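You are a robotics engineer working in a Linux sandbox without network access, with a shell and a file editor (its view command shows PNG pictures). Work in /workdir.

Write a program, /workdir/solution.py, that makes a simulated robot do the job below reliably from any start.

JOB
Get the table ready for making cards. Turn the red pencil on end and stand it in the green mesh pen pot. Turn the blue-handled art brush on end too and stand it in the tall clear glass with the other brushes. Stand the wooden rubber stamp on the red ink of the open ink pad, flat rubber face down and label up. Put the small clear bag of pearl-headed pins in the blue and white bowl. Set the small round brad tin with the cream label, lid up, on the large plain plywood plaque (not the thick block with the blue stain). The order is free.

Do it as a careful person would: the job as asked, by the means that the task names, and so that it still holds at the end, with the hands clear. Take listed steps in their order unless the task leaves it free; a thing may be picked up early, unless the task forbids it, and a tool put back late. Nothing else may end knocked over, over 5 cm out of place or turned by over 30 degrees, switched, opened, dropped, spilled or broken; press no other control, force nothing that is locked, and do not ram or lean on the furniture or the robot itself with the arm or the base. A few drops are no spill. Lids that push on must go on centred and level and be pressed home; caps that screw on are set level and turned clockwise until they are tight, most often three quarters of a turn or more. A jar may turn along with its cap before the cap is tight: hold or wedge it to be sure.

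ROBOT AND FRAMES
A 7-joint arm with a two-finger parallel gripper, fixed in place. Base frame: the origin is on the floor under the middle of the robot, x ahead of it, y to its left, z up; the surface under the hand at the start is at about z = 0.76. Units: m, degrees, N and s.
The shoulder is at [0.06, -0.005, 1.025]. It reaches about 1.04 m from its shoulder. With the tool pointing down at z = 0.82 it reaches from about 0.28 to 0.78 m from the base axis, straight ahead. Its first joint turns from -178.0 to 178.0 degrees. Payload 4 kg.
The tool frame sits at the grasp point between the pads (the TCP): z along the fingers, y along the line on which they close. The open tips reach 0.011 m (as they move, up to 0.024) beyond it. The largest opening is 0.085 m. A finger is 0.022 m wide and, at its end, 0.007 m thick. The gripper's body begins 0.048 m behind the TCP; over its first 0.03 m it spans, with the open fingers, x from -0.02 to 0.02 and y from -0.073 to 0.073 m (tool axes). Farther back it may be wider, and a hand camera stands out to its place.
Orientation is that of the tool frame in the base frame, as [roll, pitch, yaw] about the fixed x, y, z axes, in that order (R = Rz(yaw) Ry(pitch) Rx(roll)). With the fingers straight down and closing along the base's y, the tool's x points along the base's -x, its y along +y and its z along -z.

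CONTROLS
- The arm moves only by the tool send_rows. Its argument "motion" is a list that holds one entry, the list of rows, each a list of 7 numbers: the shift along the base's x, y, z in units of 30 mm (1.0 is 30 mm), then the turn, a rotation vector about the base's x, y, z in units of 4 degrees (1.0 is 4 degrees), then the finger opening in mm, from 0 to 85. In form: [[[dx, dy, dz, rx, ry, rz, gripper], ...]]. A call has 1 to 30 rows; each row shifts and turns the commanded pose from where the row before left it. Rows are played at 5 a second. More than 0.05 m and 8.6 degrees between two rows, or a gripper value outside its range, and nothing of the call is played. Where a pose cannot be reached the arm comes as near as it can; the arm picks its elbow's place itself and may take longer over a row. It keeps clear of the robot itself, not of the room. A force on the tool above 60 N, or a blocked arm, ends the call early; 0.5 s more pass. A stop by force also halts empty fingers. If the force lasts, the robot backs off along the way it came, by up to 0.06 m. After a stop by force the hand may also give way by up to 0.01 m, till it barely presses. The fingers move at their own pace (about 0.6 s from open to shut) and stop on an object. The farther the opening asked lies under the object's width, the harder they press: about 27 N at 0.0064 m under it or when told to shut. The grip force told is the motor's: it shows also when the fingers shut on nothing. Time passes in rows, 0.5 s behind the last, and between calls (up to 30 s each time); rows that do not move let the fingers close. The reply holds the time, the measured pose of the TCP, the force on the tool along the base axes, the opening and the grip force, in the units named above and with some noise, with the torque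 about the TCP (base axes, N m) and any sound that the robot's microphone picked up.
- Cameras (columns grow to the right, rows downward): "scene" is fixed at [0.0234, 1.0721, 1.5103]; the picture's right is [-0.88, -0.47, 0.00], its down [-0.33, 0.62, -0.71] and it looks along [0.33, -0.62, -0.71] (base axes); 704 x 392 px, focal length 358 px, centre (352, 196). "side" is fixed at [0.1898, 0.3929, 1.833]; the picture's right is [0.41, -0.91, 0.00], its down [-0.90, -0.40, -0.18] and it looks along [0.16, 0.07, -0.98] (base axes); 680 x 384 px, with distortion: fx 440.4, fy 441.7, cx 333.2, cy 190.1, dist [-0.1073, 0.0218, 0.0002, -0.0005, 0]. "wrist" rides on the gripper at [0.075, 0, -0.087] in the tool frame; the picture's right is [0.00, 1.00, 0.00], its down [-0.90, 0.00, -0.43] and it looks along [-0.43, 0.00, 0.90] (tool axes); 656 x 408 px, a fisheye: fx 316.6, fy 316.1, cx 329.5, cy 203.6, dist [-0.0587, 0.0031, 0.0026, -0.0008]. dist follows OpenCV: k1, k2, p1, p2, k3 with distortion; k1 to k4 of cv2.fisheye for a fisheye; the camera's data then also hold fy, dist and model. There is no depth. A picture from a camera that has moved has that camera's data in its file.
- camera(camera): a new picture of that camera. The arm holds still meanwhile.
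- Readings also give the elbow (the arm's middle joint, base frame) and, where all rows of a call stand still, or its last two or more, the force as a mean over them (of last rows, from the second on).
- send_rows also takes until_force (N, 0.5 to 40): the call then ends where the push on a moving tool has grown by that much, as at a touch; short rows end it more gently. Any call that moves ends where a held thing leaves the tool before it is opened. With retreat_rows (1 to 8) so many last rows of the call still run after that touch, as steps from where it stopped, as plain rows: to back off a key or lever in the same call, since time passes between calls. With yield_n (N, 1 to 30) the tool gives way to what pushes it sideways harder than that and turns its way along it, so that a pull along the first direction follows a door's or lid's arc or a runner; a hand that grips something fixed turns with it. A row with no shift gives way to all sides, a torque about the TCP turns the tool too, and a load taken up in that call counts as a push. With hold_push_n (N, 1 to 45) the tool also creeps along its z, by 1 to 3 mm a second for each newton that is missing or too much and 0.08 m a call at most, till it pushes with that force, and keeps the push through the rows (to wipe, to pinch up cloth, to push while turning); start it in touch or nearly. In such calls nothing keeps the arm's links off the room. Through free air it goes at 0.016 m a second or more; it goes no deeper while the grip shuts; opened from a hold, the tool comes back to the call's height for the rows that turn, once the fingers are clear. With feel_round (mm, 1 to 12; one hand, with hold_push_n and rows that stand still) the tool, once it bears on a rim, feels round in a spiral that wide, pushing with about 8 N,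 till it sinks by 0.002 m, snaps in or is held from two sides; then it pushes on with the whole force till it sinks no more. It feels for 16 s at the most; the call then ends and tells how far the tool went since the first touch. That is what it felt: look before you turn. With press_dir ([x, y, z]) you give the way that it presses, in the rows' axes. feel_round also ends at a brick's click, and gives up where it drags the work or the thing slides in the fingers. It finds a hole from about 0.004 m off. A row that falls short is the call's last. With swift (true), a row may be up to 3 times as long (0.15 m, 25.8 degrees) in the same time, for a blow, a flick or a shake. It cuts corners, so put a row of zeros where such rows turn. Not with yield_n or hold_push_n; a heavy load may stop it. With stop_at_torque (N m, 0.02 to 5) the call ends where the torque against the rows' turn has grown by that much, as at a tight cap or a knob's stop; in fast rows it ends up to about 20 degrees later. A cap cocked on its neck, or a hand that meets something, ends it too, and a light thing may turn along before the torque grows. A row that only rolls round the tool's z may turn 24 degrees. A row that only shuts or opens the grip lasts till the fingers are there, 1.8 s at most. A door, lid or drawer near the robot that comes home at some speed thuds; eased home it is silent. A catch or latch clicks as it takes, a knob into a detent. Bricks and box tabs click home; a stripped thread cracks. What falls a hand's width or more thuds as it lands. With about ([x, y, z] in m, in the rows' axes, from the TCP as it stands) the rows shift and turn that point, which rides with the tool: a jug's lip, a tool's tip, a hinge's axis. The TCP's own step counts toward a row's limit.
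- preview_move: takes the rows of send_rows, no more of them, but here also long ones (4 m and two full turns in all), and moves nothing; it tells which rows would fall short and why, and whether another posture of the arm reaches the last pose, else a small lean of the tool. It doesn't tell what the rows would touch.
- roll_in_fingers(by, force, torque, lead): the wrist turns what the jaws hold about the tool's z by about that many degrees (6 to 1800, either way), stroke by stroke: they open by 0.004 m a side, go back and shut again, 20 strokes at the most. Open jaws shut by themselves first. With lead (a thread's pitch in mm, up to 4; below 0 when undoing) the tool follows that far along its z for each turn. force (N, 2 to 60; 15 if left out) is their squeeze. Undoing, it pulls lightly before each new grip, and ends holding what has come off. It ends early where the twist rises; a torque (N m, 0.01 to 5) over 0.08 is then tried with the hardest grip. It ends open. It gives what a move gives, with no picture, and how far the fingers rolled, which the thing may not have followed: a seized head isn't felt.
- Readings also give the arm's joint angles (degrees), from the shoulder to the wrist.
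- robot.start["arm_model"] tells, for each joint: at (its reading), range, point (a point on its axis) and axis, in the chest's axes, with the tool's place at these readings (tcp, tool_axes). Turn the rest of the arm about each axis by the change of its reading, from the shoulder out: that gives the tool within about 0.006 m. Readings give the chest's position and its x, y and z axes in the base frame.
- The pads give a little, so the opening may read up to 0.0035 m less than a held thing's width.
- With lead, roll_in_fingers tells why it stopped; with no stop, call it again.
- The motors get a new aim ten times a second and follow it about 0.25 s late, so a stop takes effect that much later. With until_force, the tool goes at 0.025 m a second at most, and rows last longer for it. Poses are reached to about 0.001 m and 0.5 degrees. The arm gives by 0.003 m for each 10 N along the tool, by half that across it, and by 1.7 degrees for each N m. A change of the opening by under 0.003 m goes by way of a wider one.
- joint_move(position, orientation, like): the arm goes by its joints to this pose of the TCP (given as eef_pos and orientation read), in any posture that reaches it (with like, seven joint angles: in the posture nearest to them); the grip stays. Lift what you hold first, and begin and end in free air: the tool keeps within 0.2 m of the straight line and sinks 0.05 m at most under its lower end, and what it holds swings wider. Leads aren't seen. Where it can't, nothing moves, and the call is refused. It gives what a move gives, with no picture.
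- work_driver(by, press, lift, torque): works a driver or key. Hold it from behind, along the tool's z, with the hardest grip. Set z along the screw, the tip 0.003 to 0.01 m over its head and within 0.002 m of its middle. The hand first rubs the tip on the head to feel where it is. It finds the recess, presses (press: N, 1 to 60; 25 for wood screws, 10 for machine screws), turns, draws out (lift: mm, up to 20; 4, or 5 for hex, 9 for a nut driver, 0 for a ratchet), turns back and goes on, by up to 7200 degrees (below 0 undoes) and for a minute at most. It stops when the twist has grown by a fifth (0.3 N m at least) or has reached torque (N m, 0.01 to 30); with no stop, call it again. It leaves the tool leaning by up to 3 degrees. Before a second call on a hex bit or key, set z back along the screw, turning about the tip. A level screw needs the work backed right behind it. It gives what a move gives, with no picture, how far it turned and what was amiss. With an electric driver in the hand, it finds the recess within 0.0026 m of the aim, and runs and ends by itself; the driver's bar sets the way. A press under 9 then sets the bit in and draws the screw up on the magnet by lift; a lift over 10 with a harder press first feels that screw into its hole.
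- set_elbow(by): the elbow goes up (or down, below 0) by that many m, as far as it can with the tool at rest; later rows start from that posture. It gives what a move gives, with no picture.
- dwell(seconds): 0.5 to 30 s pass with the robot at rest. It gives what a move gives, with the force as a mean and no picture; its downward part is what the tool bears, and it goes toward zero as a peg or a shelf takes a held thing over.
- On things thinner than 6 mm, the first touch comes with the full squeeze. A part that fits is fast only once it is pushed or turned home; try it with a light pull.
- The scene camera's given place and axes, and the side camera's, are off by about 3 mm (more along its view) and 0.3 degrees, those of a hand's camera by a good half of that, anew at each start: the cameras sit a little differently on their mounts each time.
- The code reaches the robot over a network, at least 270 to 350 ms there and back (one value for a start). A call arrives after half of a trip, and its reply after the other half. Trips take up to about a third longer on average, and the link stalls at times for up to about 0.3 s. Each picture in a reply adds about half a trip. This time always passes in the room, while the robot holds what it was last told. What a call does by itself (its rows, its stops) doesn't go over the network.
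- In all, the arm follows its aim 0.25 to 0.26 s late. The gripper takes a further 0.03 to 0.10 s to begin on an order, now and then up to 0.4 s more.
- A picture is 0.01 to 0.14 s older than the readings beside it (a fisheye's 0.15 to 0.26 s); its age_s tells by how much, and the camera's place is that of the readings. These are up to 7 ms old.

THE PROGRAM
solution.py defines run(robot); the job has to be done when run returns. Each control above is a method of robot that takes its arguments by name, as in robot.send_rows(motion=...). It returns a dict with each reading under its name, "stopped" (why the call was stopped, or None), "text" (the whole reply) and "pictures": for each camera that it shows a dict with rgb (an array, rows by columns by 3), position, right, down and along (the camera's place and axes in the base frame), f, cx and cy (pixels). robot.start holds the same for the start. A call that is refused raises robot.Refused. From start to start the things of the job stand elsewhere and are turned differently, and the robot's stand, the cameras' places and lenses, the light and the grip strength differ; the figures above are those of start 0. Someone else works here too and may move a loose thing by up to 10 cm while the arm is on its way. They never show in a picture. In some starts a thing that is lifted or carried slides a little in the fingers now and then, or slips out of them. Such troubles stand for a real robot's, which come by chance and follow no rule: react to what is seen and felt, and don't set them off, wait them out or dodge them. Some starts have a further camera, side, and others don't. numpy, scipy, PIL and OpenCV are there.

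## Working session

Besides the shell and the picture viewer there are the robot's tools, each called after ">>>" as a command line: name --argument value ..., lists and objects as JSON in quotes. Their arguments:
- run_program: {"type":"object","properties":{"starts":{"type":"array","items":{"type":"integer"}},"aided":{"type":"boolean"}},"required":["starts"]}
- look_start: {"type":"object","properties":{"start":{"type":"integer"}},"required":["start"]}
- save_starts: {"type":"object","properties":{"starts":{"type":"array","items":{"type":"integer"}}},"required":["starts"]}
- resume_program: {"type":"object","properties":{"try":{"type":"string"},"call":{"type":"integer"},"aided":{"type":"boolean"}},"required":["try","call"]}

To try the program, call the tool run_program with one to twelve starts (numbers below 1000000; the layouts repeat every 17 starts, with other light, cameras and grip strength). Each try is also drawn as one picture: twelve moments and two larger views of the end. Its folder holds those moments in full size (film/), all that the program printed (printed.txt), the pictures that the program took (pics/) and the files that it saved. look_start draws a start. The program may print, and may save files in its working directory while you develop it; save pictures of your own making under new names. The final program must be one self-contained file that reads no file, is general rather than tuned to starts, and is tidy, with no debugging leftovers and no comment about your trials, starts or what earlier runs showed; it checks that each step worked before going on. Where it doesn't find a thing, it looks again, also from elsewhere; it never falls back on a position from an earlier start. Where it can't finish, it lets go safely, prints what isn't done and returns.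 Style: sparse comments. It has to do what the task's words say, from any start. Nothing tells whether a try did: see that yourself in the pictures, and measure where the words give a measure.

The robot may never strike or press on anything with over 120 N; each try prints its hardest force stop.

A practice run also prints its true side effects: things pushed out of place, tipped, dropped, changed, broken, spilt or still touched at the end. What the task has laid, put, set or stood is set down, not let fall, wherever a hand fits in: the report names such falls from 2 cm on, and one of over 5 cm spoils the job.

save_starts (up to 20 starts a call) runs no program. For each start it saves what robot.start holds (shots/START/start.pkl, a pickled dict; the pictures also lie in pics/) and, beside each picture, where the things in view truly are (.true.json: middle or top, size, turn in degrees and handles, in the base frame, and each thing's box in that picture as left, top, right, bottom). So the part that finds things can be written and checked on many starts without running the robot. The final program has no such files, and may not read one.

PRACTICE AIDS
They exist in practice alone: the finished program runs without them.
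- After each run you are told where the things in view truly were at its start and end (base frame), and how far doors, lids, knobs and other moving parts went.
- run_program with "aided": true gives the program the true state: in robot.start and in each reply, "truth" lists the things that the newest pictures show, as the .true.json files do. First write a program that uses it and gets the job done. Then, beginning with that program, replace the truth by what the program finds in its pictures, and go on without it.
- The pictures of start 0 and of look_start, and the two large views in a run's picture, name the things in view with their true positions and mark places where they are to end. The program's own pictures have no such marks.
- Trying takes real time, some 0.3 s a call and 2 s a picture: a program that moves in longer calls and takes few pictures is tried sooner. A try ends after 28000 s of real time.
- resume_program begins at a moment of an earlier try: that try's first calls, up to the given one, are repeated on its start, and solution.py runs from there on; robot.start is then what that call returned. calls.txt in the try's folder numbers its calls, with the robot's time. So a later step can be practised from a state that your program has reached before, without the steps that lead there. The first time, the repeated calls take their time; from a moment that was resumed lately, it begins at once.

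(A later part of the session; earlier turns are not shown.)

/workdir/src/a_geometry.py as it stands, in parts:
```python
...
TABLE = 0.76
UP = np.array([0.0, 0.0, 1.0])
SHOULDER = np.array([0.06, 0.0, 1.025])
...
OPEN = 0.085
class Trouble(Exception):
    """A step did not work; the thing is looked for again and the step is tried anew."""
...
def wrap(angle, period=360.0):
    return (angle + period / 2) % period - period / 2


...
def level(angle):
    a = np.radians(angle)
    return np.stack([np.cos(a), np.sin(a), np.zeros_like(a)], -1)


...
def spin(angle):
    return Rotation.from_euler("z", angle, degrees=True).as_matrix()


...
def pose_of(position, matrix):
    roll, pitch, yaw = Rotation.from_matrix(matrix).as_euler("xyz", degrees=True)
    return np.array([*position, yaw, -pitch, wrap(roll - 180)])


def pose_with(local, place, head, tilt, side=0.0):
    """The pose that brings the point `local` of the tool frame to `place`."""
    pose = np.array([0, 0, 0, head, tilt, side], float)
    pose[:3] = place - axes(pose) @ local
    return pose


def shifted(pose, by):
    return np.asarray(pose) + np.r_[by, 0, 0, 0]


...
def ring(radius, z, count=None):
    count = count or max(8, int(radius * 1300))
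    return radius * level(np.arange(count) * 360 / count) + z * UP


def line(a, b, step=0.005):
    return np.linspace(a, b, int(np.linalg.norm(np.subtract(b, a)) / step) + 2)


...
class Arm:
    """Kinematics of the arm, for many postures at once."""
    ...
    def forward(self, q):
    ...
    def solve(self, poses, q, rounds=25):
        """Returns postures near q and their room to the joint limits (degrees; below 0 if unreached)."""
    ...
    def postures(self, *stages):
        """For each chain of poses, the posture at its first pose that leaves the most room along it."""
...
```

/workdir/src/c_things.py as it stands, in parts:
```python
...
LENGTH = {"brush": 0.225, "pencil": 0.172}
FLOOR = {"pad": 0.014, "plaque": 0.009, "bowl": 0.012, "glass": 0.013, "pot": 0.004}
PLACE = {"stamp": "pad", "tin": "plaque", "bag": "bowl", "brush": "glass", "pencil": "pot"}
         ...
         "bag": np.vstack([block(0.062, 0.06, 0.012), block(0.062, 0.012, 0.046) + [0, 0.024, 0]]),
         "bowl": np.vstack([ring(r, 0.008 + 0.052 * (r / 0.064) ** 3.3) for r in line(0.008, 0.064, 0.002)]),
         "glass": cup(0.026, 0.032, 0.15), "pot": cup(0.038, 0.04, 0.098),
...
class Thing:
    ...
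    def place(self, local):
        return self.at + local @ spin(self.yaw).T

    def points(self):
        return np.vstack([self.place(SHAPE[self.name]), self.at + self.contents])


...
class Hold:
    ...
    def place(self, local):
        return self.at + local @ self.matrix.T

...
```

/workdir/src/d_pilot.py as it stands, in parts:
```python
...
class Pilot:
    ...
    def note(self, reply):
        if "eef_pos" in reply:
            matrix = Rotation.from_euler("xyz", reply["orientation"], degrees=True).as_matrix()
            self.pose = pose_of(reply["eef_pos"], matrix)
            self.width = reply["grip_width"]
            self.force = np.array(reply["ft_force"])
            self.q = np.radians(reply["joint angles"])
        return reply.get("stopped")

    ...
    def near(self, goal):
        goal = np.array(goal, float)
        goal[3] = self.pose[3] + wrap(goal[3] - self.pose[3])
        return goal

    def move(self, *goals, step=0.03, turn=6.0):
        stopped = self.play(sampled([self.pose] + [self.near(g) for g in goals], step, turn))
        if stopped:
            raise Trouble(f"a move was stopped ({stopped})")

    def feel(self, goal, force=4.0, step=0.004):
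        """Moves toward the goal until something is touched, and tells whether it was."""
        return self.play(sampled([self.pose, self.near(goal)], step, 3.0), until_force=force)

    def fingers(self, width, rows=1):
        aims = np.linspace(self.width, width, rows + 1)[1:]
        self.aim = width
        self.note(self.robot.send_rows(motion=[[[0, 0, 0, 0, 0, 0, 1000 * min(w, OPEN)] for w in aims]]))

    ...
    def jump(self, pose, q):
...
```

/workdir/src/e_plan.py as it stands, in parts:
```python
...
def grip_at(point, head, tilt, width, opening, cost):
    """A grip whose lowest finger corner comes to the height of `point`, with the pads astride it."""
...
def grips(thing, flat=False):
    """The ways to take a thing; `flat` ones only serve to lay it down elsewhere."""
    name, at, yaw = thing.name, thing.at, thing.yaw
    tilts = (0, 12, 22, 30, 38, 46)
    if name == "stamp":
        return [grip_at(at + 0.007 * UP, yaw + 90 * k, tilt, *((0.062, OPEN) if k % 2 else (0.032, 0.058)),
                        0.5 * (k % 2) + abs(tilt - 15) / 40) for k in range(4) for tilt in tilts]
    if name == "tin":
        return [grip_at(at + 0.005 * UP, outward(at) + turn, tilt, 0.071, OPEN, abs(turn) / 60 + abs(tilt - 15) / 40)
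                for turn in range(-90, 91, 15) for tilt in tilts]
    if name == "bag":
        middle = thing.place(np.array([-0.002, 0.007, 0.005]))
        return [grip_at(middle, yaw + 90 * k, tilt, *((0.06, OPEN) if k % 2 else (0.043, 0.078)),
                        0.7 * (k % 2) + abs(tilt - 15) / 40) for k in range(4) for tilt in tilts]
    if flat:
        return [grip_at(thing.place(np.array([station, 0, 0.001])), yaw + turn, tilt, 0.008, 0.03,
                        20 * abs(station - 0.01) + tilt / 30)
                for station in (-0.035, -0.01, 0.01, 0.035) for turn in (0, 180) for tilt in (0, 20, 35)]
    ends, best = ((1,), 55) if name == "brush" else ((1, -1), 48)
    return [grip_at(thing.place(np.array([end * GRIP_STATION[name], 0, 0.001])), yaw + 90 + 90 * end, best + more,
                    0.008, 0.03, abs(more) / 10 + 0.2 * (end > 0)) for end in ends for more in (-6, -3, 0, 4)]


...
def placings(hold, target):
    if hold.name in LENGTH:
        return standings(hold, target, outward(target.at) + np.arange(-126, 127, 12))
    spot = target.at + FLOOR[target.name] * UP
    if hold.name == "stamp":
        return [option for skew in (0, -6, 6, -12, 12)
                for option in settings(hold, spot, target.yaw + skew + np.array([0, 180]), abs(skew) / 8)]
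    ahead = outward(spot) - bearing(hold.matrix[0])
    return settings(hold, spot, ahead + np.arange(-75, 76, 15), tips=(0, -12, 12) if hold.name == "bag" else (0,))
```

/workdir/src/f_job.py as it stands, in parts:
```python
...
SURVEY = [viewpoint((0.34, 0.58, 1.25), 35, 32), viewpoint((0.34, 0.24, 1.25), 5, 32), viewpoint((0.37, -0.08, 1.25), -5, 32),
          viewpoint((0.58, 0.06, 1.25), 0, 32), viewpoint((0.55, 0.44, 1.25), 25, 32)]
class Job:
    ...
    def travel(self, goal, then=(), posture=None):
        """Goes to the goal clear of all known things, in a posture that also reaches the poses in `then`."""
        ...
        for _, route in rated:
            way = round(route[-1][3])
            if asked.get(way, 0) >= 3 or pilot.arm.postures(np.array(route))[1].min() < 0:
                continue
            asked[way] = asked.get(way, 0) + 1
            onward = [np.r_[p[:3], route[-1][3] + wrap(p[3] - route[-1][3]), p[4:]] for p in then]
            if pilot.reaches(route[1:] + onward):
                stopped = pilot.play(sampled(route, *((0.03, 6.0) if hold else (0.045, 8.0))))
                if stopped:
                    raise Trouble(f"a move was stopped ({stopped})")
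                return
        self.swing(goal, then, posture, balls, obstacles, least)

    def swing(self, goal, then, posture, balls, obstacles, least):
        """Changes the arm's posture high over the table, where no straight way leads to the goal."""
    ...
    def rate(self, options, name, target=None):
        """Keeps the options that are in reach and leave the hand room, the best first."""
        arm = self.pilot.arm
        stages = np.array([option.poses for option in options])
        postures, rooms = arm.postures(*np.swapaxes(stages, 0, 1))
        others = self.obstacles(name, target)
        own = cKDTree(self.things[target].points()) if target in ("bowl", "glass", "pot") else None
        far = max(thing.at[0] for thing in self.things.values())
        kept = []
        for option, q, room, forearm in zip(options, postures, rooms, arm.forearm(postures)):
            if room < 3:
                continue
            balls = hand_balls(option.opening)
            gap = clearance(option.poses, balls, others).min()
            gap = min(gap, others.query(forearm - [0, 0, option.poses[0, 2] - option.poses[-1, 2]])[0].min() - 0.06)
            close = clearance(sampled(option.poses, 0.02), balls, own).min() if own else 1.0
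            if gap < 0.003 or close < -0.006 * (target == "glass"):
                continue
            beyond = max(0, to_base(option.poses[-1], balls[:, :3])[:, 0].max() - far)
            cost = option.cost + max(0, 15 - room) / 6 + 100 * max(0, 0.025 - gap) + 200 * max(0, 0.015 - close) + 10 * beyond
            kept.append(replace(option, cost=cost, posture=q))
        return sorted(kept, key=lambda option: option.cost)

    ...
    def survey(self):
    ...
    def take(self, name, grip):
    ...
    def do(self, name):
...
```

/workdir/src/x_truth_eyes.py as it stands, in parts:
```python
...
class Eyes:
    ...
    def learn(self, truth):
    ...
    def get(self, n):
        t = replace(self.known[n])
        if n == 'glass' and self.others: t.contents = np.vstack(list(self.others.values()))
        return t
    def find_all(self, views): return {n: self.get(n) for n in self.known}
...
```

View /workdir/v/a.png

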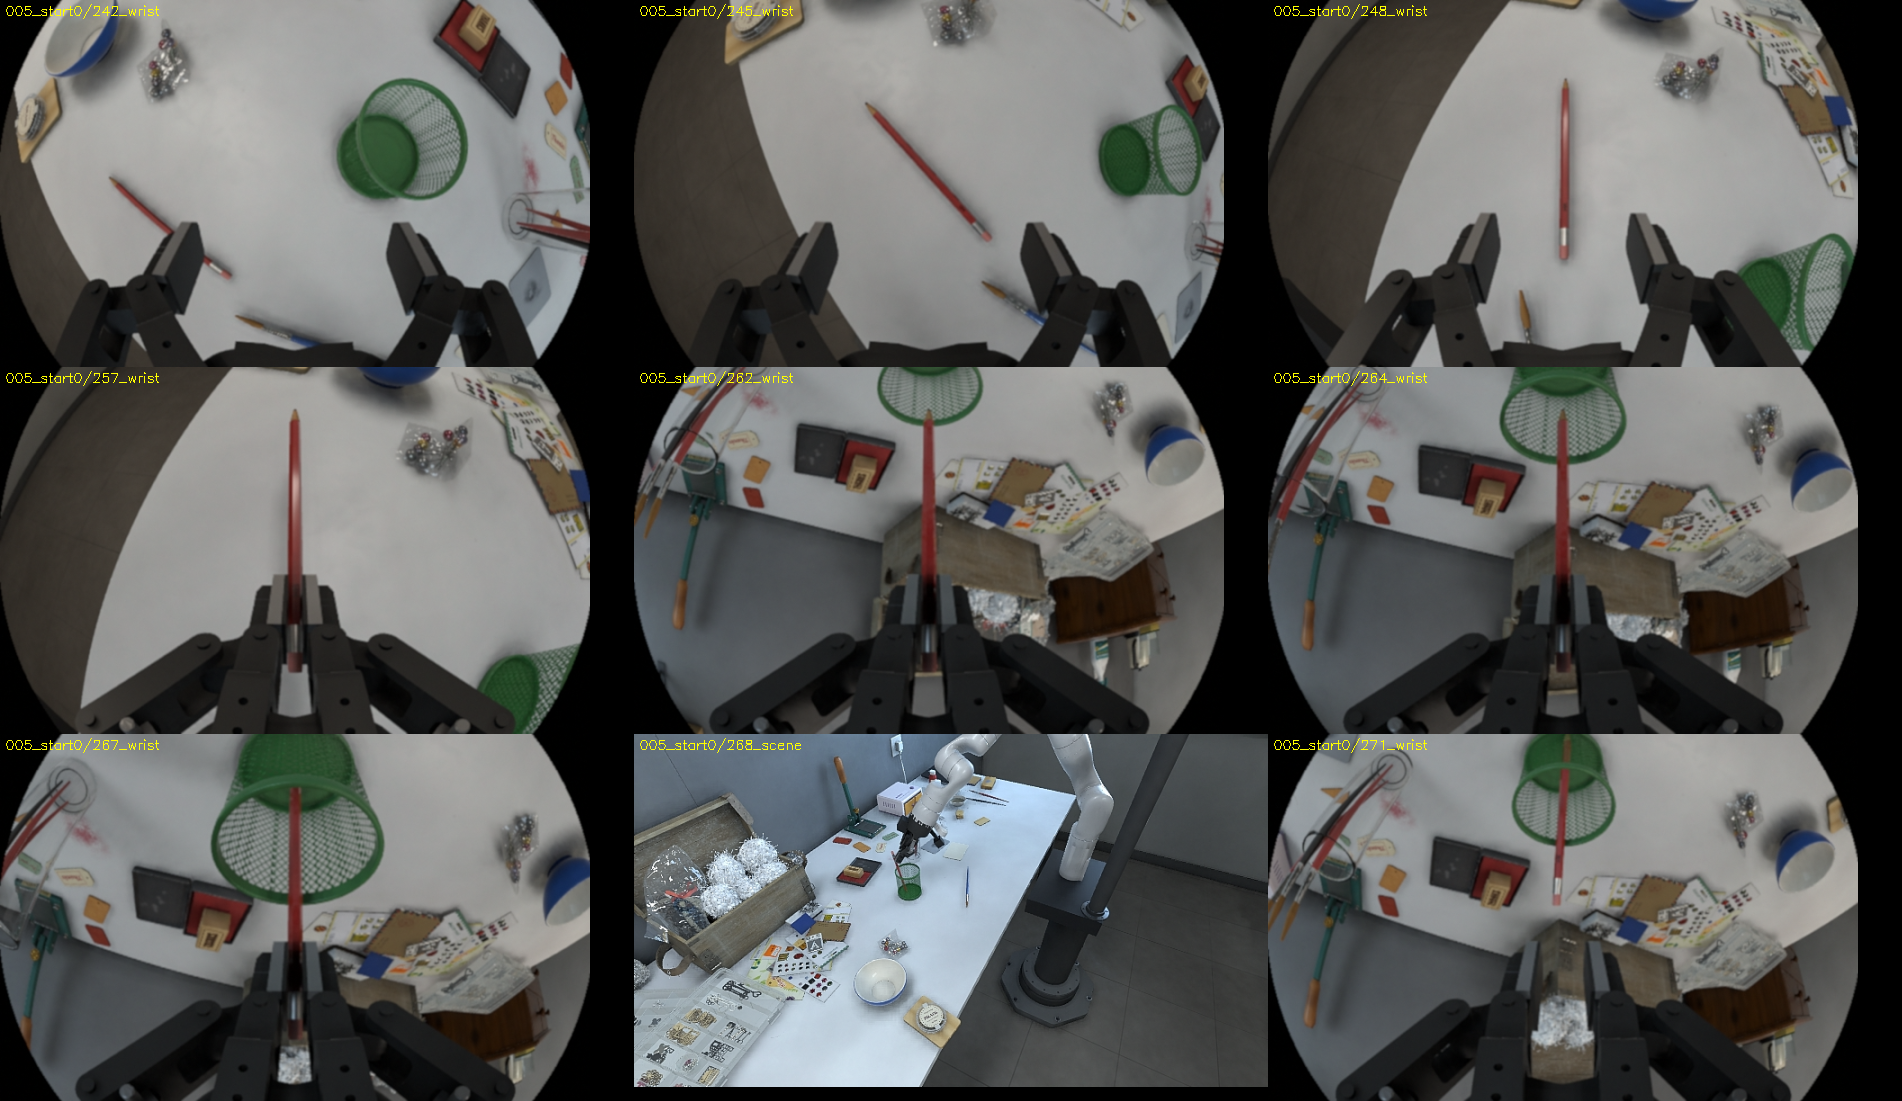

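```bash
cd /workdir && cat > src/x_probe.py <<'E'


def run(robot):
    np.set_printoptions(suppress=True, precision=4, linewidth=200)
    job = Job(robot); P = job.pilot; E = job.eyes
    job.things = E.find_all([])
    P.jump(SURVEY[0], P.arm.postures(SURVEY[0][None])[0][0])
    def state(n='bag of pearl pins'):
        r = robot.camera(camera='wrist'); E.learn(r['truth']); job.things['bag'] = E.get('bag')
        return [(t['centre'], t['yaw'], t['tilt']) for t in r['truth'] if t['name'] == n]
    for k, y, zs in ((0, .01, (.03, .02, .012, .002)), (1, .018, (.03, .016))):
        for z in zs:
            b = job.things['bag']
            pose = pose_with(np.array([0, 0, .023]), b.place(np.array([0, y, z])), b.yaw + 180 + 90 * k, 0)
            if z == zs[0]: job.travel(shifted(pose, .06 * UP))
            P.move(pose); P.fingers(0, 6)
            s = state()
            print(k, z, 'width', P.width, P.force, s, 'mid in bag', spin(-s[0][1]) @ (P.pose[:3] - s[0][0]))
            P.fingers(OPEN, 3)
        P.move(shifted(P.pose, .06 * UP))
    b = job.things['bag']
    pose = pose_with(np.array([0, 0, .019]), b.place(np.array([0, .014, .014])), b.yaw + 270, 0)
    P.move(pose); P.fingers(0, 4); P.move(shifted(P.pose, .12 * UP)); print(P.width, state())
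    w = job.things['bowl']
    pose = pose_with(np.array([0, 0, .019]), w.place(np.zeros(3)) + spin(b.yaw) @ np.array([0, .01, .014]), b.yaw + 270, 0)
    P.move(shifted(pose, .12 * UP), shifted(pose, .05 * UP)); print(P.feel(pose, 3, .002), (P.pose - P.near(pose)), state())
    P.fingers(.07, 3); print(state(), state('cereal bowl')); P.move(shifted(P.pose, .1 * UP)); print(state(), state('cereal bowl'))
    robot.camera(camera='scene')
E
cat src/a_geometry.py src/b_view.py src/c_things.py src/x_truth_eyes.py src/d_pilot.py src/e_plan.py src/f_job.py src/x_probe.py > solution.py
```

```text
(no output)
```

>>> run_program --starts '[3,15]' --aided true

```text
start 3: the program ran to its end; ended at 88 s after 46 calls; force stops 0; side effects: none; picture: runs/006_start3/film.png
truly, at the start (base frame, m): pencil middle [0.297, -0.148, 0.764], turned 99.0 degrees; pen pot middle [0.681, -0.045, 0.809], turned 2.0 degrees; art brush middle [0.506, 0.014, 0.765], turned -19.0 degrees; tall glass middle [0.806, -0.108, 0.835], turned 5.0 degrees; rubber stamp middle [0.587, -0.087, 0.774], turned -34.0 degrees; ink pad top [0.81, 0.07, 0.774], turned -179.0 degrees; bag of pearl pins middle [0.441, 0.273, 0.783], turned 173.0 degrees; cereal bowl middle [0.421, 0.63, 0.79], turned 2.0 degrees; round brad tin middle [0.706, 0.221, 0.769], turned -138.0 degrees; plywood plaque middle [0.461, 0.408, 0.764], turned -122.0 degrees
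truly, at the end (base frame, m): pencil middle [0.297, -0.148, 0.764], turned 99.0 degrees; pen pot middle [0.681, -0.045, 0.809], turned 2.0 degrees; art brush middle [0.506, 0.014, 0.765], turned -19.0 degrees; tall glass middle [0.806, -0.108, 0.835], turned 5.0 degrees; rubber stamp middle [0.587, -0.087, 0.774], turned -34.0 degrees; ink pad top [0.81, 0.07, 0.774], turned -179.0 degrees; bag of pearl pins middle [0.421, 0.631, 0.804], turned 173.0 degrees; cereal bowl middle [0.421, 0.63, 0.79], turned 2.0 degrees; round brad tin middle [0.706, 0.221, 0.769], turned -138.0 degrees; plywood plaque middle [0.461, 0.408, 0.764], turned -122.0 degrees; charm organiser right clip middle [0.655, 0.591, 0.788], turned to -0.0 degrees (shut 0.0, open 100.0); charm organiser left clip middle [0.628, 0.748, 0.801], turned to -0.0 degrees (shut 0.0, open 100.0); small key charm middle [0.683, 0.656, 0.778], turned -176.0 degrees; small key charm middle [0.691, 0.659, 0.781], turned -169.0 degrees; wooden typewriter shape middle [0.667, 0.745, 0.791], turned -68.0 degrees; wooden camera shape middle [0.666, 0.746, 0.788], turned -72.0 degrees
truly, parts that move: charm organiser right clip turns from 0 (shut) to 100 (open) degrees: -0 at the start, -0 to -0 on the way, -0 at the end; charm organiser lid turns from 0 (shut) to 165 (open) degrees: -0 at the start, -0 to -0 on the way, -0 at the end; charm organiser left clip turns from 0 (shut) to 100 (open) degrees: -0 at the start, -0 to -0 on the way, -0 at the end
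0 0.03 width 0.0191 [-0.2 -0.7  5.7] [([0.443, 0.282, 0.784], 173.0, 3)] mid in bag [0.     0.0196 0.0313]
0 0.02 width 0.0315 [0.2 0.9 7.1] [([0.444, 0.287, 0.785], 173.0, 4)] mid in bag [-0.0001  0.0132  0.0197]
0 0.012 width 0.0422 [ 0.  -0.2  3.1] [([0.444, 0.281, 0.784], 173.0, 2)] mid in bag [0.0006 0.0075 0.0074]
0 0.002 width 0.0426 [-0.4  0.6  3.3] [([0.445, 0.28, 0.783], 173.0, 1)] mid in bag [0.0019 0.0076 0.0036]
1 0.03 width 0.0601 [ 0.  -0.1  0.2] [([0.445, 0.281, 0.783], 173.0, 0)] mid in bag [-0.0003  0.0197  0.0327]
1 0.016 width 0.0597 [-0.2 -0.2 -0.4] [([0.446, 0.281, 0.783], 173.0, 0)] mid in bag [0.0002 0.0182 0.015 ]
0.0601 [([0.444, 0.281, 0.901], 173.0, 0)]
stopped in row 21: the force on the tool changed by as much as was asked; the commanded pose now lies on the row's line, as far along as the tool got [-0.0003 -0.0024  0.0228  0.      0.4    -0.1   ] [([0.421, 0.632, 0.805], 173.0, 0)]
[([0.421, 0.631, 0.804], 173.0, 5)] [([0.421, 0.63, 0.79], 2.0, 0)]
[([0.421, 0.631, 0.804], 173.0, 5)] [([0.421, 0.63, 0.79], 2.0, 0)]

start 15: the program crashed; ended at 73 s after 39 calls; force stops 0; side effects: pin bag is still touched; picture: runs/006_start15/film.png
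truly, at the start (base frame, m): pencil middle [0.448, 0.346, 0.764], turned -140.0 degrees; pen pot middle [0.618, 0.176, 0.809], turned -164.0 degrees; art brush middle [0.524, 0.008, 0.765], turned 96.0 degrees; tall glass middle [0.704, -0.04, 0.835], turned 85.0 degrees; rubber stamp middle [0.657, 0.079, 0.774], turned -95.0 degrees; ink pad top [0.831, 0.131, 0.774], turned -13.0 degrees; bag of pearl pins middle [0.481, 0.465, 0.783], turned 103.0 degrees; cereal bowl middle [0.411, 0.708, 0.79], turned 133.0 degrees; round brad tin middle [0.706, 0.321, 0.769], turned -138.0 degrees; plywood plaque middle [0.482, 0.183, 0.764], turned -4.0 degrees; art brush middle [0.688, -0.052, 0.884], turned 179.0 degrees; art brush middle [0.689, -0.025, 0.886], turned 134.0 degrees; art brush middle [0.7, -0.02, 0.886], turned 103.0 degrees
truly, at the end (base frame, m): pencil middle [0.448, 0.346, 0.764], turned -140.0 degrees; pen pot middle [0.618, 0.176, 0.809], turned -164.0 degrees; art brush middle [0.524, 0.008, 0.765], turned 96.0 degrees; tall glass middle [0.704, -0.04, 0.835], turned 85.0 degrees; rubber stamp middle [0.657, 0.079, 0.774], turned -95.0 degrees; ink pad top [0.831, 0.131, 0.774], turned -13.0 degrees; bag of pearl pins middle [0.439, 0.624, 0.877], turned 103.0 degrees; cereal bowl middle [0.411, 0.708, 0.79], turned 133.0 degrees; round brad tin middle [0.706, 0.321, 0.769], turned -138.0 degrees; plywood plaque middle [0.482, 0.183, 0.764], turned -4.0 degrees; charm organiser right clip middle [0.655, 0.691, 0.788], turned to -0.0 degrees (shut 0.0, open 100.0); flower brad card middle [0.7, 0.569, 0.764], turned -90.0 degrees; striped brad card middle [0.733, 0.53, 0.766], turned 127.0 degrees; charm organiser lid middle [0.731, 0.785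, 0.827], turned to -0.0 degrees (shut 0.0, open 165.0); heart key charm middle [0.769, 0.67, 0.791], turned -76.0 degrees; empty floral clip pack middle [0.763, 0.609, 0.762], turned -62.0 degrees
truly, parts that move: charm organiser right clip turns from 0 (shut) to 100 (open) degrees: -0 at the start, -0 to -0 on the way, -0 at the end; charm organiser lid turns from 0 (shut) to 165 (open) degrees: -0 at the start, -0 to -0 on the way, -0 at the end
0 0.03 width 0.0176 [-0.2  0.   5.1] [([0.493, 0.468, 0.785], 103.0, 4)] mid in bag [-0.0001  0.0206  0.0325]
0 0.02 width 0.0323 [ 0.5 -0.9  6.5] [([0.497, 0.469, 0.785], 103.0, 5)] mid in bag [0.0006 0.0134 0.0193]
0 0.012 width 0.0424 [-0.7  0.2  2.1] [([0.492, 0.469, 0.784], 103.0, 2)] mid in bag [-0.0027  0.0074  0.0064]
0 0.002 width 0.0421 [-0.7 -0.3  3.2] [([0.491, 0.469, 0.783], 103.0, 1)] mid in bag [0.0006 0.0079 0.0035]
1 0.03 width 0.0603 [ 0.1 -0.6  0. ] [([0.492, 0.47, 0.783], 103.0, 0)] mid in bag [-0.0001  0.0199  0.0298]
1 0.016 width 0.06 [-0.2  0.3 -0.3] [([0.492, 0.47, 0.783], 103.0, 0)] mid in bag [0.0004 0.0178 0.0156]
0.0598 [([0.493, 0.47, 0.904], 103.0, 0)]
Traceback (most recent call last):
  File "solution.py", line 904, in run
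    P.move(shifted(pose, .12 * UP), shifted(pose, .05 * UP)); print(P.feel(pose, 3, .002), (P.pose - P.near(pose)), state())
                                                                    ~~~~~~^^^^^^^^^^^^^^^
  File "solution.py", line 423, in feel
    return self.play(sampled([self.pose, self.near(goal)], step, 3.0), until_force=force)
           ~~~~~~~~~^^^^^^^^^^^^^^^^^^^^^^^^^^^^^^^^^^^^^^^^^^^^^^^^^^^^^^^^^^^^^^^^^^^^^
  File "solution.py", line 406, in play
    stopped = self.note(self.robot.send_rows(motion=[self.rows(part)], **options))
                        ~~~~~~~~~~~~~~~~~~~~^^^^^^^^^^^^^^^^^^^^^^^^^^^^^^^^^^^^^
Refused: row 1 steps farther than a row can; nothing moved
```

```bash
cd /workdir; ls runs; for d in runs/006* runs/007*; do cut -c1-260 $d/printed.txt; done
```

```text
002_start0
003_start3
004_start0
005_start0
006_start15
006_start3
0 0.03 width 0.0176 [-0.2  0.   5.1] [([0.493, 0.468, 0.785], 103.0, 4)] mid in bag [-0.0001  0.0206  0.0325]
0 0.02 width 0.0323 [ 0.5 -0.9  6.5] [([0.497, 0.469, 0.785], 103.0, 5)] mid in bag [0.0006 0.0134 0.0193]
0 0.012 width 0.0424 [-0.7  0.2  2.1] [([0.492, 0.469, 0.784], 103.0, 2)] mid in bag [-0.0027  0.0074  0.0064]
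0 0.002 width 0.0421 [-0.7 -0.3  3.2] [([0.491, 0.469, 0.783], 103.0, 1)] mid in bag [0.0006 0.0079 0.0035]
1 0.03 width 0.0603 [ 0.1 -0.6  0. ] [([0.492, 0.47, 0.783], 103.0, 0)] mid in bag [-0.0001  0.0199  0.0298]
1 0.016 width 0.06 [-0.2  0.3 -0.3] [([0.492, 0.47, 0.783], 103.0, 0)] mid in bag [0.0004 0.0178 0.0156]
0.0598 [([0.493, 0.47, 0.904], 103.0, 0)]
Traceback (most recent call last):
  File "solution.py", line 904, in run
    P.move(shifted(pose, .12 * UP), shifted(pose, .05 * UP)); print(P.feel(pose, 3, .002), (P.pose - P.near(pose)), state())
                                                                    ~~~~~~^^^^^^^^^^^^^^^
  File "solution.py", line 423, in feel
    return self.play(sampled([self.pose, self.near(goal)], step, 3.0), until_force=force)
           ~~~~~~~~~^^^^^^^^^^^^^^^^^^^^^^^^^^^^^^^^^^^^^^^^^^^^^^^^^^^^^^^^^^^^^^^^^^^^^
  File "solution.py", line 406, in play
    stopped = self.note(self.robot.send_rows(motion=[self.rows(part)], **options))
                        ~~~~~~~~~~~~~~~~~~~~^^^^^^^^^^^^^^^^^^^^^^^^^^^^^^^^^^^^^
Refused: row 1 steps farther than a row can; nothing moved
0 0.03 width 0.0191 [-0.2 -0.7  5.7] [([0.443, 0.282, 0.784], 173.0, 3)] mid in bag [0.     0.0196 0.0313]
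0 0.02 width 0.0315 [0.2 0.9 7.1] [([0.444, 0.287, 0.785], 173.0, 4)] mid in bag [-0.0001  0.0132  0.0197]
0 0.012 width 0.0422 [ 0.  -0.2  3.1] [([0.444, 0.281, 0.784], 173.0, 2)] mid in bag [0.0006 0.0075 0.0074]
0 0.002 width 0.0426 [-0.4  0.6  3.3] [([0.445, 0.28, 0.783], 173.0, 1)] mid in bag [0.0019 0.0076 0.0036]
1 0.03 width 0.0601 [ 0.  -0.1  0.2] [([0.445, 0.281, 0.783], 173.0, 0)] mid in bag [-0.0003  0.0197  0.0327]
1 0.016 width 0.0597 [-0.2 -0.2 -0.4] [([0.446, 0.281, 0.783], 173.0, 0)] mid in bag [0.0002 0.0182 0.015 ]
0.0601 [([0.444, 0.281, 0.901], 173.0, 0)]
stopped in row 21: the force on the tool changed by as much as was asked; the commanded pose now lies on the row's line, as far along as the tool got [-0.0003 -0.0024  0.0228  0.      0.4    -0.1   ] [([0.421, 0.632, 0.805], 173.0, 0)]
[([0.421, 0.631, 0.804], 173.0, 5)] [([0.421, 0.63, 0.79], 2.0, 0)]
[([0.421, 0.631, 0.804], 173.0, 5)] [([0.421, 0.63, 0.79], 2.0, 0)]cut: 'runs/007*/printed.txt': No such file or directory
```

```bash
cd /workdir && cat > layouts.py <<'E'
import pickle,json,glob,numpy as np
NAMES = {"rubber stamp": "stamp", "ink pad": "pad", "round brad tin": "tin", "plywood plaque": "plaque", "bag of pearl pins": "bag",
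         "cereal bowl": "bowl", "art brush": "brush", "tall glass": "glass", "pencil": "pencil", "pen pot": "pot"}
def parse(things,L=None):
    L={} if L is None else L
    for t in things:
        n=NAMES.get(t['name'])
        if not n or (n=='pad' and 'top' not in t): continue
        c=t.get('centre',t.get('top'))
        if n=='brush' and t['tilt']>60 and c[2]>.85: continue
        L[n]=(c[0],c[1],t['yaw'],c[2],t.get('tilt',0))
    return L
def layout(s):
    L={}
    for f in glob.glob(f'/workdir/shots/{s%17}/pics/*.true.json'): parse(json.load(open(f))['things'],L)
    return L
if __name__=='__main__':
    A=[layout(s) for s in range(17)]
    for n in NAMES.values():
        P=np.array([[L[n][0]-L['tin'][0]+.606,L[n][1]-L['tin'][1]+.572] for L in A]); Q=np.array([L[n][:2] for L in A])
        r=np.hypot(Q[:,0]-.06,Q[:,1])
        print(n,P.min(0).round(2),P.max(0).round(2),'r',r.min().round(2),r.max().round(2))
E
python3 layouts.py
```

```text
stamp [0.44 0.2 ] [0.64 0.46] r 0.43 0.7
pad [0.61 0.32] [0.78 0.45] r 0.62 0.85
tin [0.61 0.57] [0.61 0.57] r 0.66 0.83
plaque [0.21 0.43] [0.39 0.8 ] r 0.45 0.79
bag [0.34 0.46] [0.6  0.72] r 0.47 0.76
bowl [0.25 0.72] [0.41 1.  ] r 0.67 0.9
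brush [0.26 0.23] [0.42 0.5 ] r 0.28 0.54
glass [0.46 0.2 ] [0.71 0.26] r 0.42 0.75
pencil [0.2 0.2] [0.39 0.6 ] r 0.25 0.56
pot [0.44 0.31] [0.58 0.51] r 0.5 0.68
```

```bash
cd /workdir && python3 - <<'E'
s=open('src/c_things.py').read()
s=s.replace('"bowl": 0.012','"bowl": 0.022')
s=s.replace('ring(r, 0.008 + 0.052 * (r / 0.064) ** 3.3) for r in line(0.008, 0.064, 0.002)','ring(r, 0.008 + 0.052 * (r / 0.064) ** 2.6) for r in line(0.008, 0.064, 0.002)')
open('src/c_things.py','w').write(s)
s=open('src/e_plan.py').read()
s=s.replace('''        middle = thing.place(np.array([-0.002, 0.007, 0.005]))
        return [grip_at(middle, yaw + 90 * k, tilt, *((0.06, OPEN) if k % 2 else (0.043, 0.078)),
                        0.7 * (k % 2) + abs(tilt - 15) / 40) for k in range(4) for tilt in tilts]
''','''        ends, slope = thing.place(np.array([[0, 0.013, 0.01], [0, 0.008, 0.003]]))
        return [grip_at(ends, yaw + 90 * k, tilt, 0.06, OPEN, abs(tilt - 15) / 40) if k % 2 else
                grip_at(slope, yaw + 90 * k, tilt, 0.043, 0.078, 3 + abs(tilt - 15) / 40)
                for k in range(4) for tilt in tilts]
''').replace('tips=(0, -12, 12)','tips=(0, -12, 12, 24)')
open('src/e_plan.py','w').write(s)
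s=open('src/d_pilot.py').read()
s=s.replace('''            if stopped:
                return stopped
        return None
''','''            if stopped:
                return stopped
            if np.linalg.norm(self.pose[:3] - part[-1, :3]) > 0.006 or np.abs(wrap(self.pose[3:] - part[-1, 3:])).max() > 3:
                raise Trouble("the arm fell short")
        return None
''')
open('src/d_pilot.py','w').write(s)
s=open('src/f_job.py').read()
s=s.replace('close < -0.006 * (target == "glass")','close < -0.006')
open('src/f_job.py','w').write(s)
E
cat > mock.py <<'E'
import sys,time,pickle,traceback,io,contextlib
import numpy as np
from layouts import layout
src=''.join(open('src/'+f).read() for f in ['a_geometry.py','b_view.py','c_things.py','d_pilot.py','e_plan.py','f_job.py'])
open('/tmp/mocksol.py','w').write(src); sys.path.insert(0,'/tmp'); import mocksol as S
from mocksol import *
np.set_printoptions(suppress=True,precision=3,linewidth=200)
def world(s):
    rng=np.random.default_rng(s); L=layout(s)
    W={n:Thing(n,np.array([v[0],v[1],TABLE]),v[2]) for n,v in L.items()}
    edge=W['tin'].at[0]-.415
    if s>=17:
        for n in W:
            if n=='tin': continue
            for k in range(200):
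                t=replace(W[n],at=W[n].at+np.r_[rng.uniform(-.06,.06,2),0],yaw=rng.uniform(-180,180))
                o=cKDTree(np.vstack([W[m].points() for m in W if m!=n])[:,:2])
                if o.query(t.points()[:,:2])[0].min()>.02 and t.at[0]>edge+.02 and np.linalg.norm(t.at[:2]-SHOULDER[:2])<(.91 if n=='bowl' else .86): W[n]=t;break
    c=[]
    for a,r,l in ((50,.0212,3),(19,.0206,6),(95,.0204,5)):
        d=np.sin(np.radians(l))*level(W['glass'].yaw+a)+np.cos(np.radians(l))*UP; m=r*level(W['glass'].yaw+(a if a!=95 else 132))+.126*UP
        c.append(line(m-.1125*d,m+.1125*d))
    W['glass'].contents=np.vstack(c)
    return W,edge
class MEyes:
    def __init__(s,robot,pilot): s.r=robot; s.robot=robot
    def look(s): s.r.pics+=1
    def find_all(s,v): return {n:replace(t) for n,t in s.r.W.items()}
    def locate(s,t,v): return replace(s.r.job.things[t.name])
    def update(s,t): pass
    def bare(s,t):
        p=t.points(); return p[:,0].min()>s.r.edge+.02 and p[:,0].max()<s.r.edge+.33 and p[:,1].min()>-.2 and p[:,1].max()<.8
S.Eyes=MEyes
class Robot:
    class Refused(Exception): pass
    def __init__(s,k):
        s.start=pickle.load(open(f'shots/{k%17}/start.pkl','rb')); s.W,s.edge=world(k); s.arm=Arm(s.start); s.q=np.radians(s.start['joint angles']); s.w=OPEN
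        s.pics=0;s.t=0;s.calls=0;s.jumps=0;s.prev=0
        p,R,_,_=s.arm.forward(s.q[None]); s.p,s.R=p[0],R[0]
    def reply(s,stopped=None):
        s.calls+=1;s.t+=.8
        return dict(eef_pos=s.p.copy(),orientation=Rotation.from_matrix(s.R).as_euler('xyz',degrees=True),grip_width=s.w,ft_force=[0,0,0],stopped=stopped,**{'joint angles':np.degrees(s.q)})
    def track(s,rows):
        p,R,q=s.p,s.R,s.q
        for r in rows:
            r=np.array(r); n=int(max(1,np.linalg.norm(r[:3])/1.7,np.linalg.norm(r[3:6])/2.2)+.99)
            for i in range(n):
                p2=p+r[:3]*.03/n; R2=Rotation.from_rotvec(r[3:6]*4/n,degrees=True).as_matrix()@R
                q2,room=s.arm.solve(pose_of(p2,R2)[None],q[None],6)
                if room[0]==-1: q2,room=s.arm.solve(pose_of(p2,R2)[None],q2,15)
                if room[0]==-1: return p,R,q,False
                p,R,q=p2,R2,q2[0]
        return p,R,q,True
    def preview_move(s,motion):
        assert len(motion[0])<=30; s.t+=.3; s.prev+=1
        return dict(text='ok' if s.track(motion[0])[3] else 'would fall short')
    def send_rows(s,motion,until_force=None):
        rows=motion[0]; stopped=None; assert len(rows)<=30
        assert all(np.linalg.norm(r[:3])<1.67 and np.linalg.norm(r[3:6])<2.15 for r in rows),rows
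        if until_force and np.linalg.norm(rows[0][:3])*.03<.00125 and len(rows)>4: rows=rows[:len(rows)//3]; stopped='the force on the tool changed'
        s.p,s.R,s.q,ok=s.track(rows); s.t+=.2*len(rows)
        w=rows[-1][6]/1000
        s.w=max(w,getattr(s,'gw',0)) if w==0 else w
        return s.reply(stopped)
    def joint_move(s,position,orientation,like):
        R=Rotation.from_euler('xyz',orientation,degrees=True).as_matrix(); q,room=s.arm.solve(pose_of(position,R)[None],np.radians(like)[None])
        if room[0]==-1: raise s.Refused('no')
        s.p,s.R,s.q=np.array(position),R,q[0]; s.t+=4; s.jumps+=1; return s.reply()
    def camera(s,camera): pass
def one(k,verbose=False):
    r=Robot(k); out=io.StringIO(); t0=time.time(); bad=[]
    with contextlib.redirect_stdout(sys.stdout if verbose else out):
        job=Job(r); r.job=job; take=job.take
        def tk(name,grip): r.gw=grip.width; take(name,grip)
        job.take=tk
        job.survey()
        for n in PLACE:
            try: job.do(n)
            except Trouble as e:
                bad.append(f'{n}: {e}'); job.hold=None; job.pilot.fingers(OPEN); job.pilot.move(shifted(job.pilot.pose,.08*UP))
                if verbose: traceback.print_exc()
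    o=out.getvalue().splitlines()
    print(k,f't={r.t:.0f} calls={r.calls} prev={r.prev} pics={r.pics} jumps={r.jumps-1} cpu={time.time()-t0:.0f}',[l.split()[1] for l in o if l.startswith('shift')],[l.split()[1][:2]+l.split()[-1] for l in o if l.startswith('grip')],bad,flush=True)
if __name__=='__main__':
    a=sys.argv[1:]
    if len(a)==1: one(int(a[0]),True)
    else:
        from multiprocessing import Pool
        Pool(2).map(one,range(int(a[0]),int(a[1])),1)
E
export OMP_NUM_THREADS=1 OPENBLAS_NUM_THREADS=1; time python3 mock.py 0 17
```

```text
1 t=227 calls=100 prev=30 pics=44 jumps=1 cpu=10 ['brush'] ['st1.12', 'ti0.08', 'ba2.3', 'br0.35', 'pe2.38'] []
0 t=212 calls=95 prev=33 pics=40 jumps=0 cpu=12 ['brush'] ['st0.69', 'ti0.3', 'ba3.95', 'br2.42', 'pe0.68'] ['brush: no clear way there']
2 t=200 calls=86 prev=31 pics=41 jumps=1 cpu=9 [] ['st0.61', 'ti0.45', 'ba2.29', 'br0.35', 'pe0.05'] []
3 t=233 calls=100 prev=31 pics=44 jumps=1 cpu=10 ['brush'] ['st0.55', 'ti0.08', 'ba1.98', 'br0.35', 'pe0.05'] []
4 t=233 calls=100 prev=31 pics=44 jumps=1 cpu=10 ['brush'] ['st2.88', 'ti0.08', 'ba2.57', 'br0.45', 'pe1.72'] []
5 t=184 calls=89 prev=30 pics=36 jumps=0 cpu=10 ['brush'] ['st1.21', 'ti0.49', 'ba2.85', 'br1.04', 'pe0.25'] ['brush: no clear way there', 'pencil: no clear way there']
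6 t=229 calls=99 prev=38 pics=44 jumps=1 cpu=9 ['brush'] ['st0.73', 'ti0.08', 'ba4.59', 'br0.6', 'pe0.25'] []
7 t=199 calls=84 prev=31 pics=41 jumps=0 cpu=8 [] ['st0.67', 'ti0.18', 'ba2.85', 'br0.25', 'pe0.25'] []
8 t=165 calls=75 prev=31 pics=33 jumps=0 cpu=10 [] ['st1.51', 'ti0.09', 'ba2.73', 'br3.27', 'pe0.18'] ['brush: no clear way there', 'pencil: no clear way there']
9 t=203 calls=93 prev=31 pics=40 jumps=0 cpu=10 ['brush'] ['st1.24', 'ti0.18', 'ba2.29', 'br0.26', 'pe0.05'] ['brush: no clear way there']
10 t=253 calls=115 prev=33 pics=47 jumps=1 cpu=12 ['brush', 'pencil'] ['st1.27', 'ti0.18', 'ba2.49', 'br0.35', 'pe0.25'] []
11 t=215 calls=95 prev=33 pics=40 jumps=1 cpu=11 ['pencil'] ['st1.26', 'ti0.18', 'ba4.41', 'br0.65', 'pe0.55'] ['pencil: no clear way there']
12 t=209 calls=95 prev=35 pics=40 jumps=1 cpu=10 ['brush'] ['st0.76', 'ti0.2', 'ba1.97', 'br0.65', 'pe0.05'] ['pencil: no clear way there']
13 t=132 calls=64 prev=24 pics=29 jumps=0 cpu=10 [] ['st0.91', 'ti0.08', 'ba2.38', 'br3.33', 'pe0.97'] ['stamp: no clear way there', 'brush: no clear way there', 'pencil: no clear way there']
14 t=209 calls=95 prev=33 pics=40 jumps=1 cpu=10 ['brush'] ['st1.18', 'ti0.08', 'ba2.5', 'br0.65', 'pe0.25'] ['pencil: no clear way there']
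15 t=219 calls=99 prev=31 pics=39 jumps=0 cpu=11 ['brush', 'pencil'] ['ti0.08', 'ba1.96', 'br3.76', 'pe0.25'] ['stamp: no grip on the stamp', 'brush: no clear way there']
16 t=203 calls=88 prev=33 pics=38 jumps=0 cpu=9 ['brush'] ['st2.14', 'ti0.08', 'ba1.98', 'br0.95', 'pe0.05'] ['brush: the arm fell short']
real	1m30.548s
user	2m50.677s
sys	0m0.266s
```

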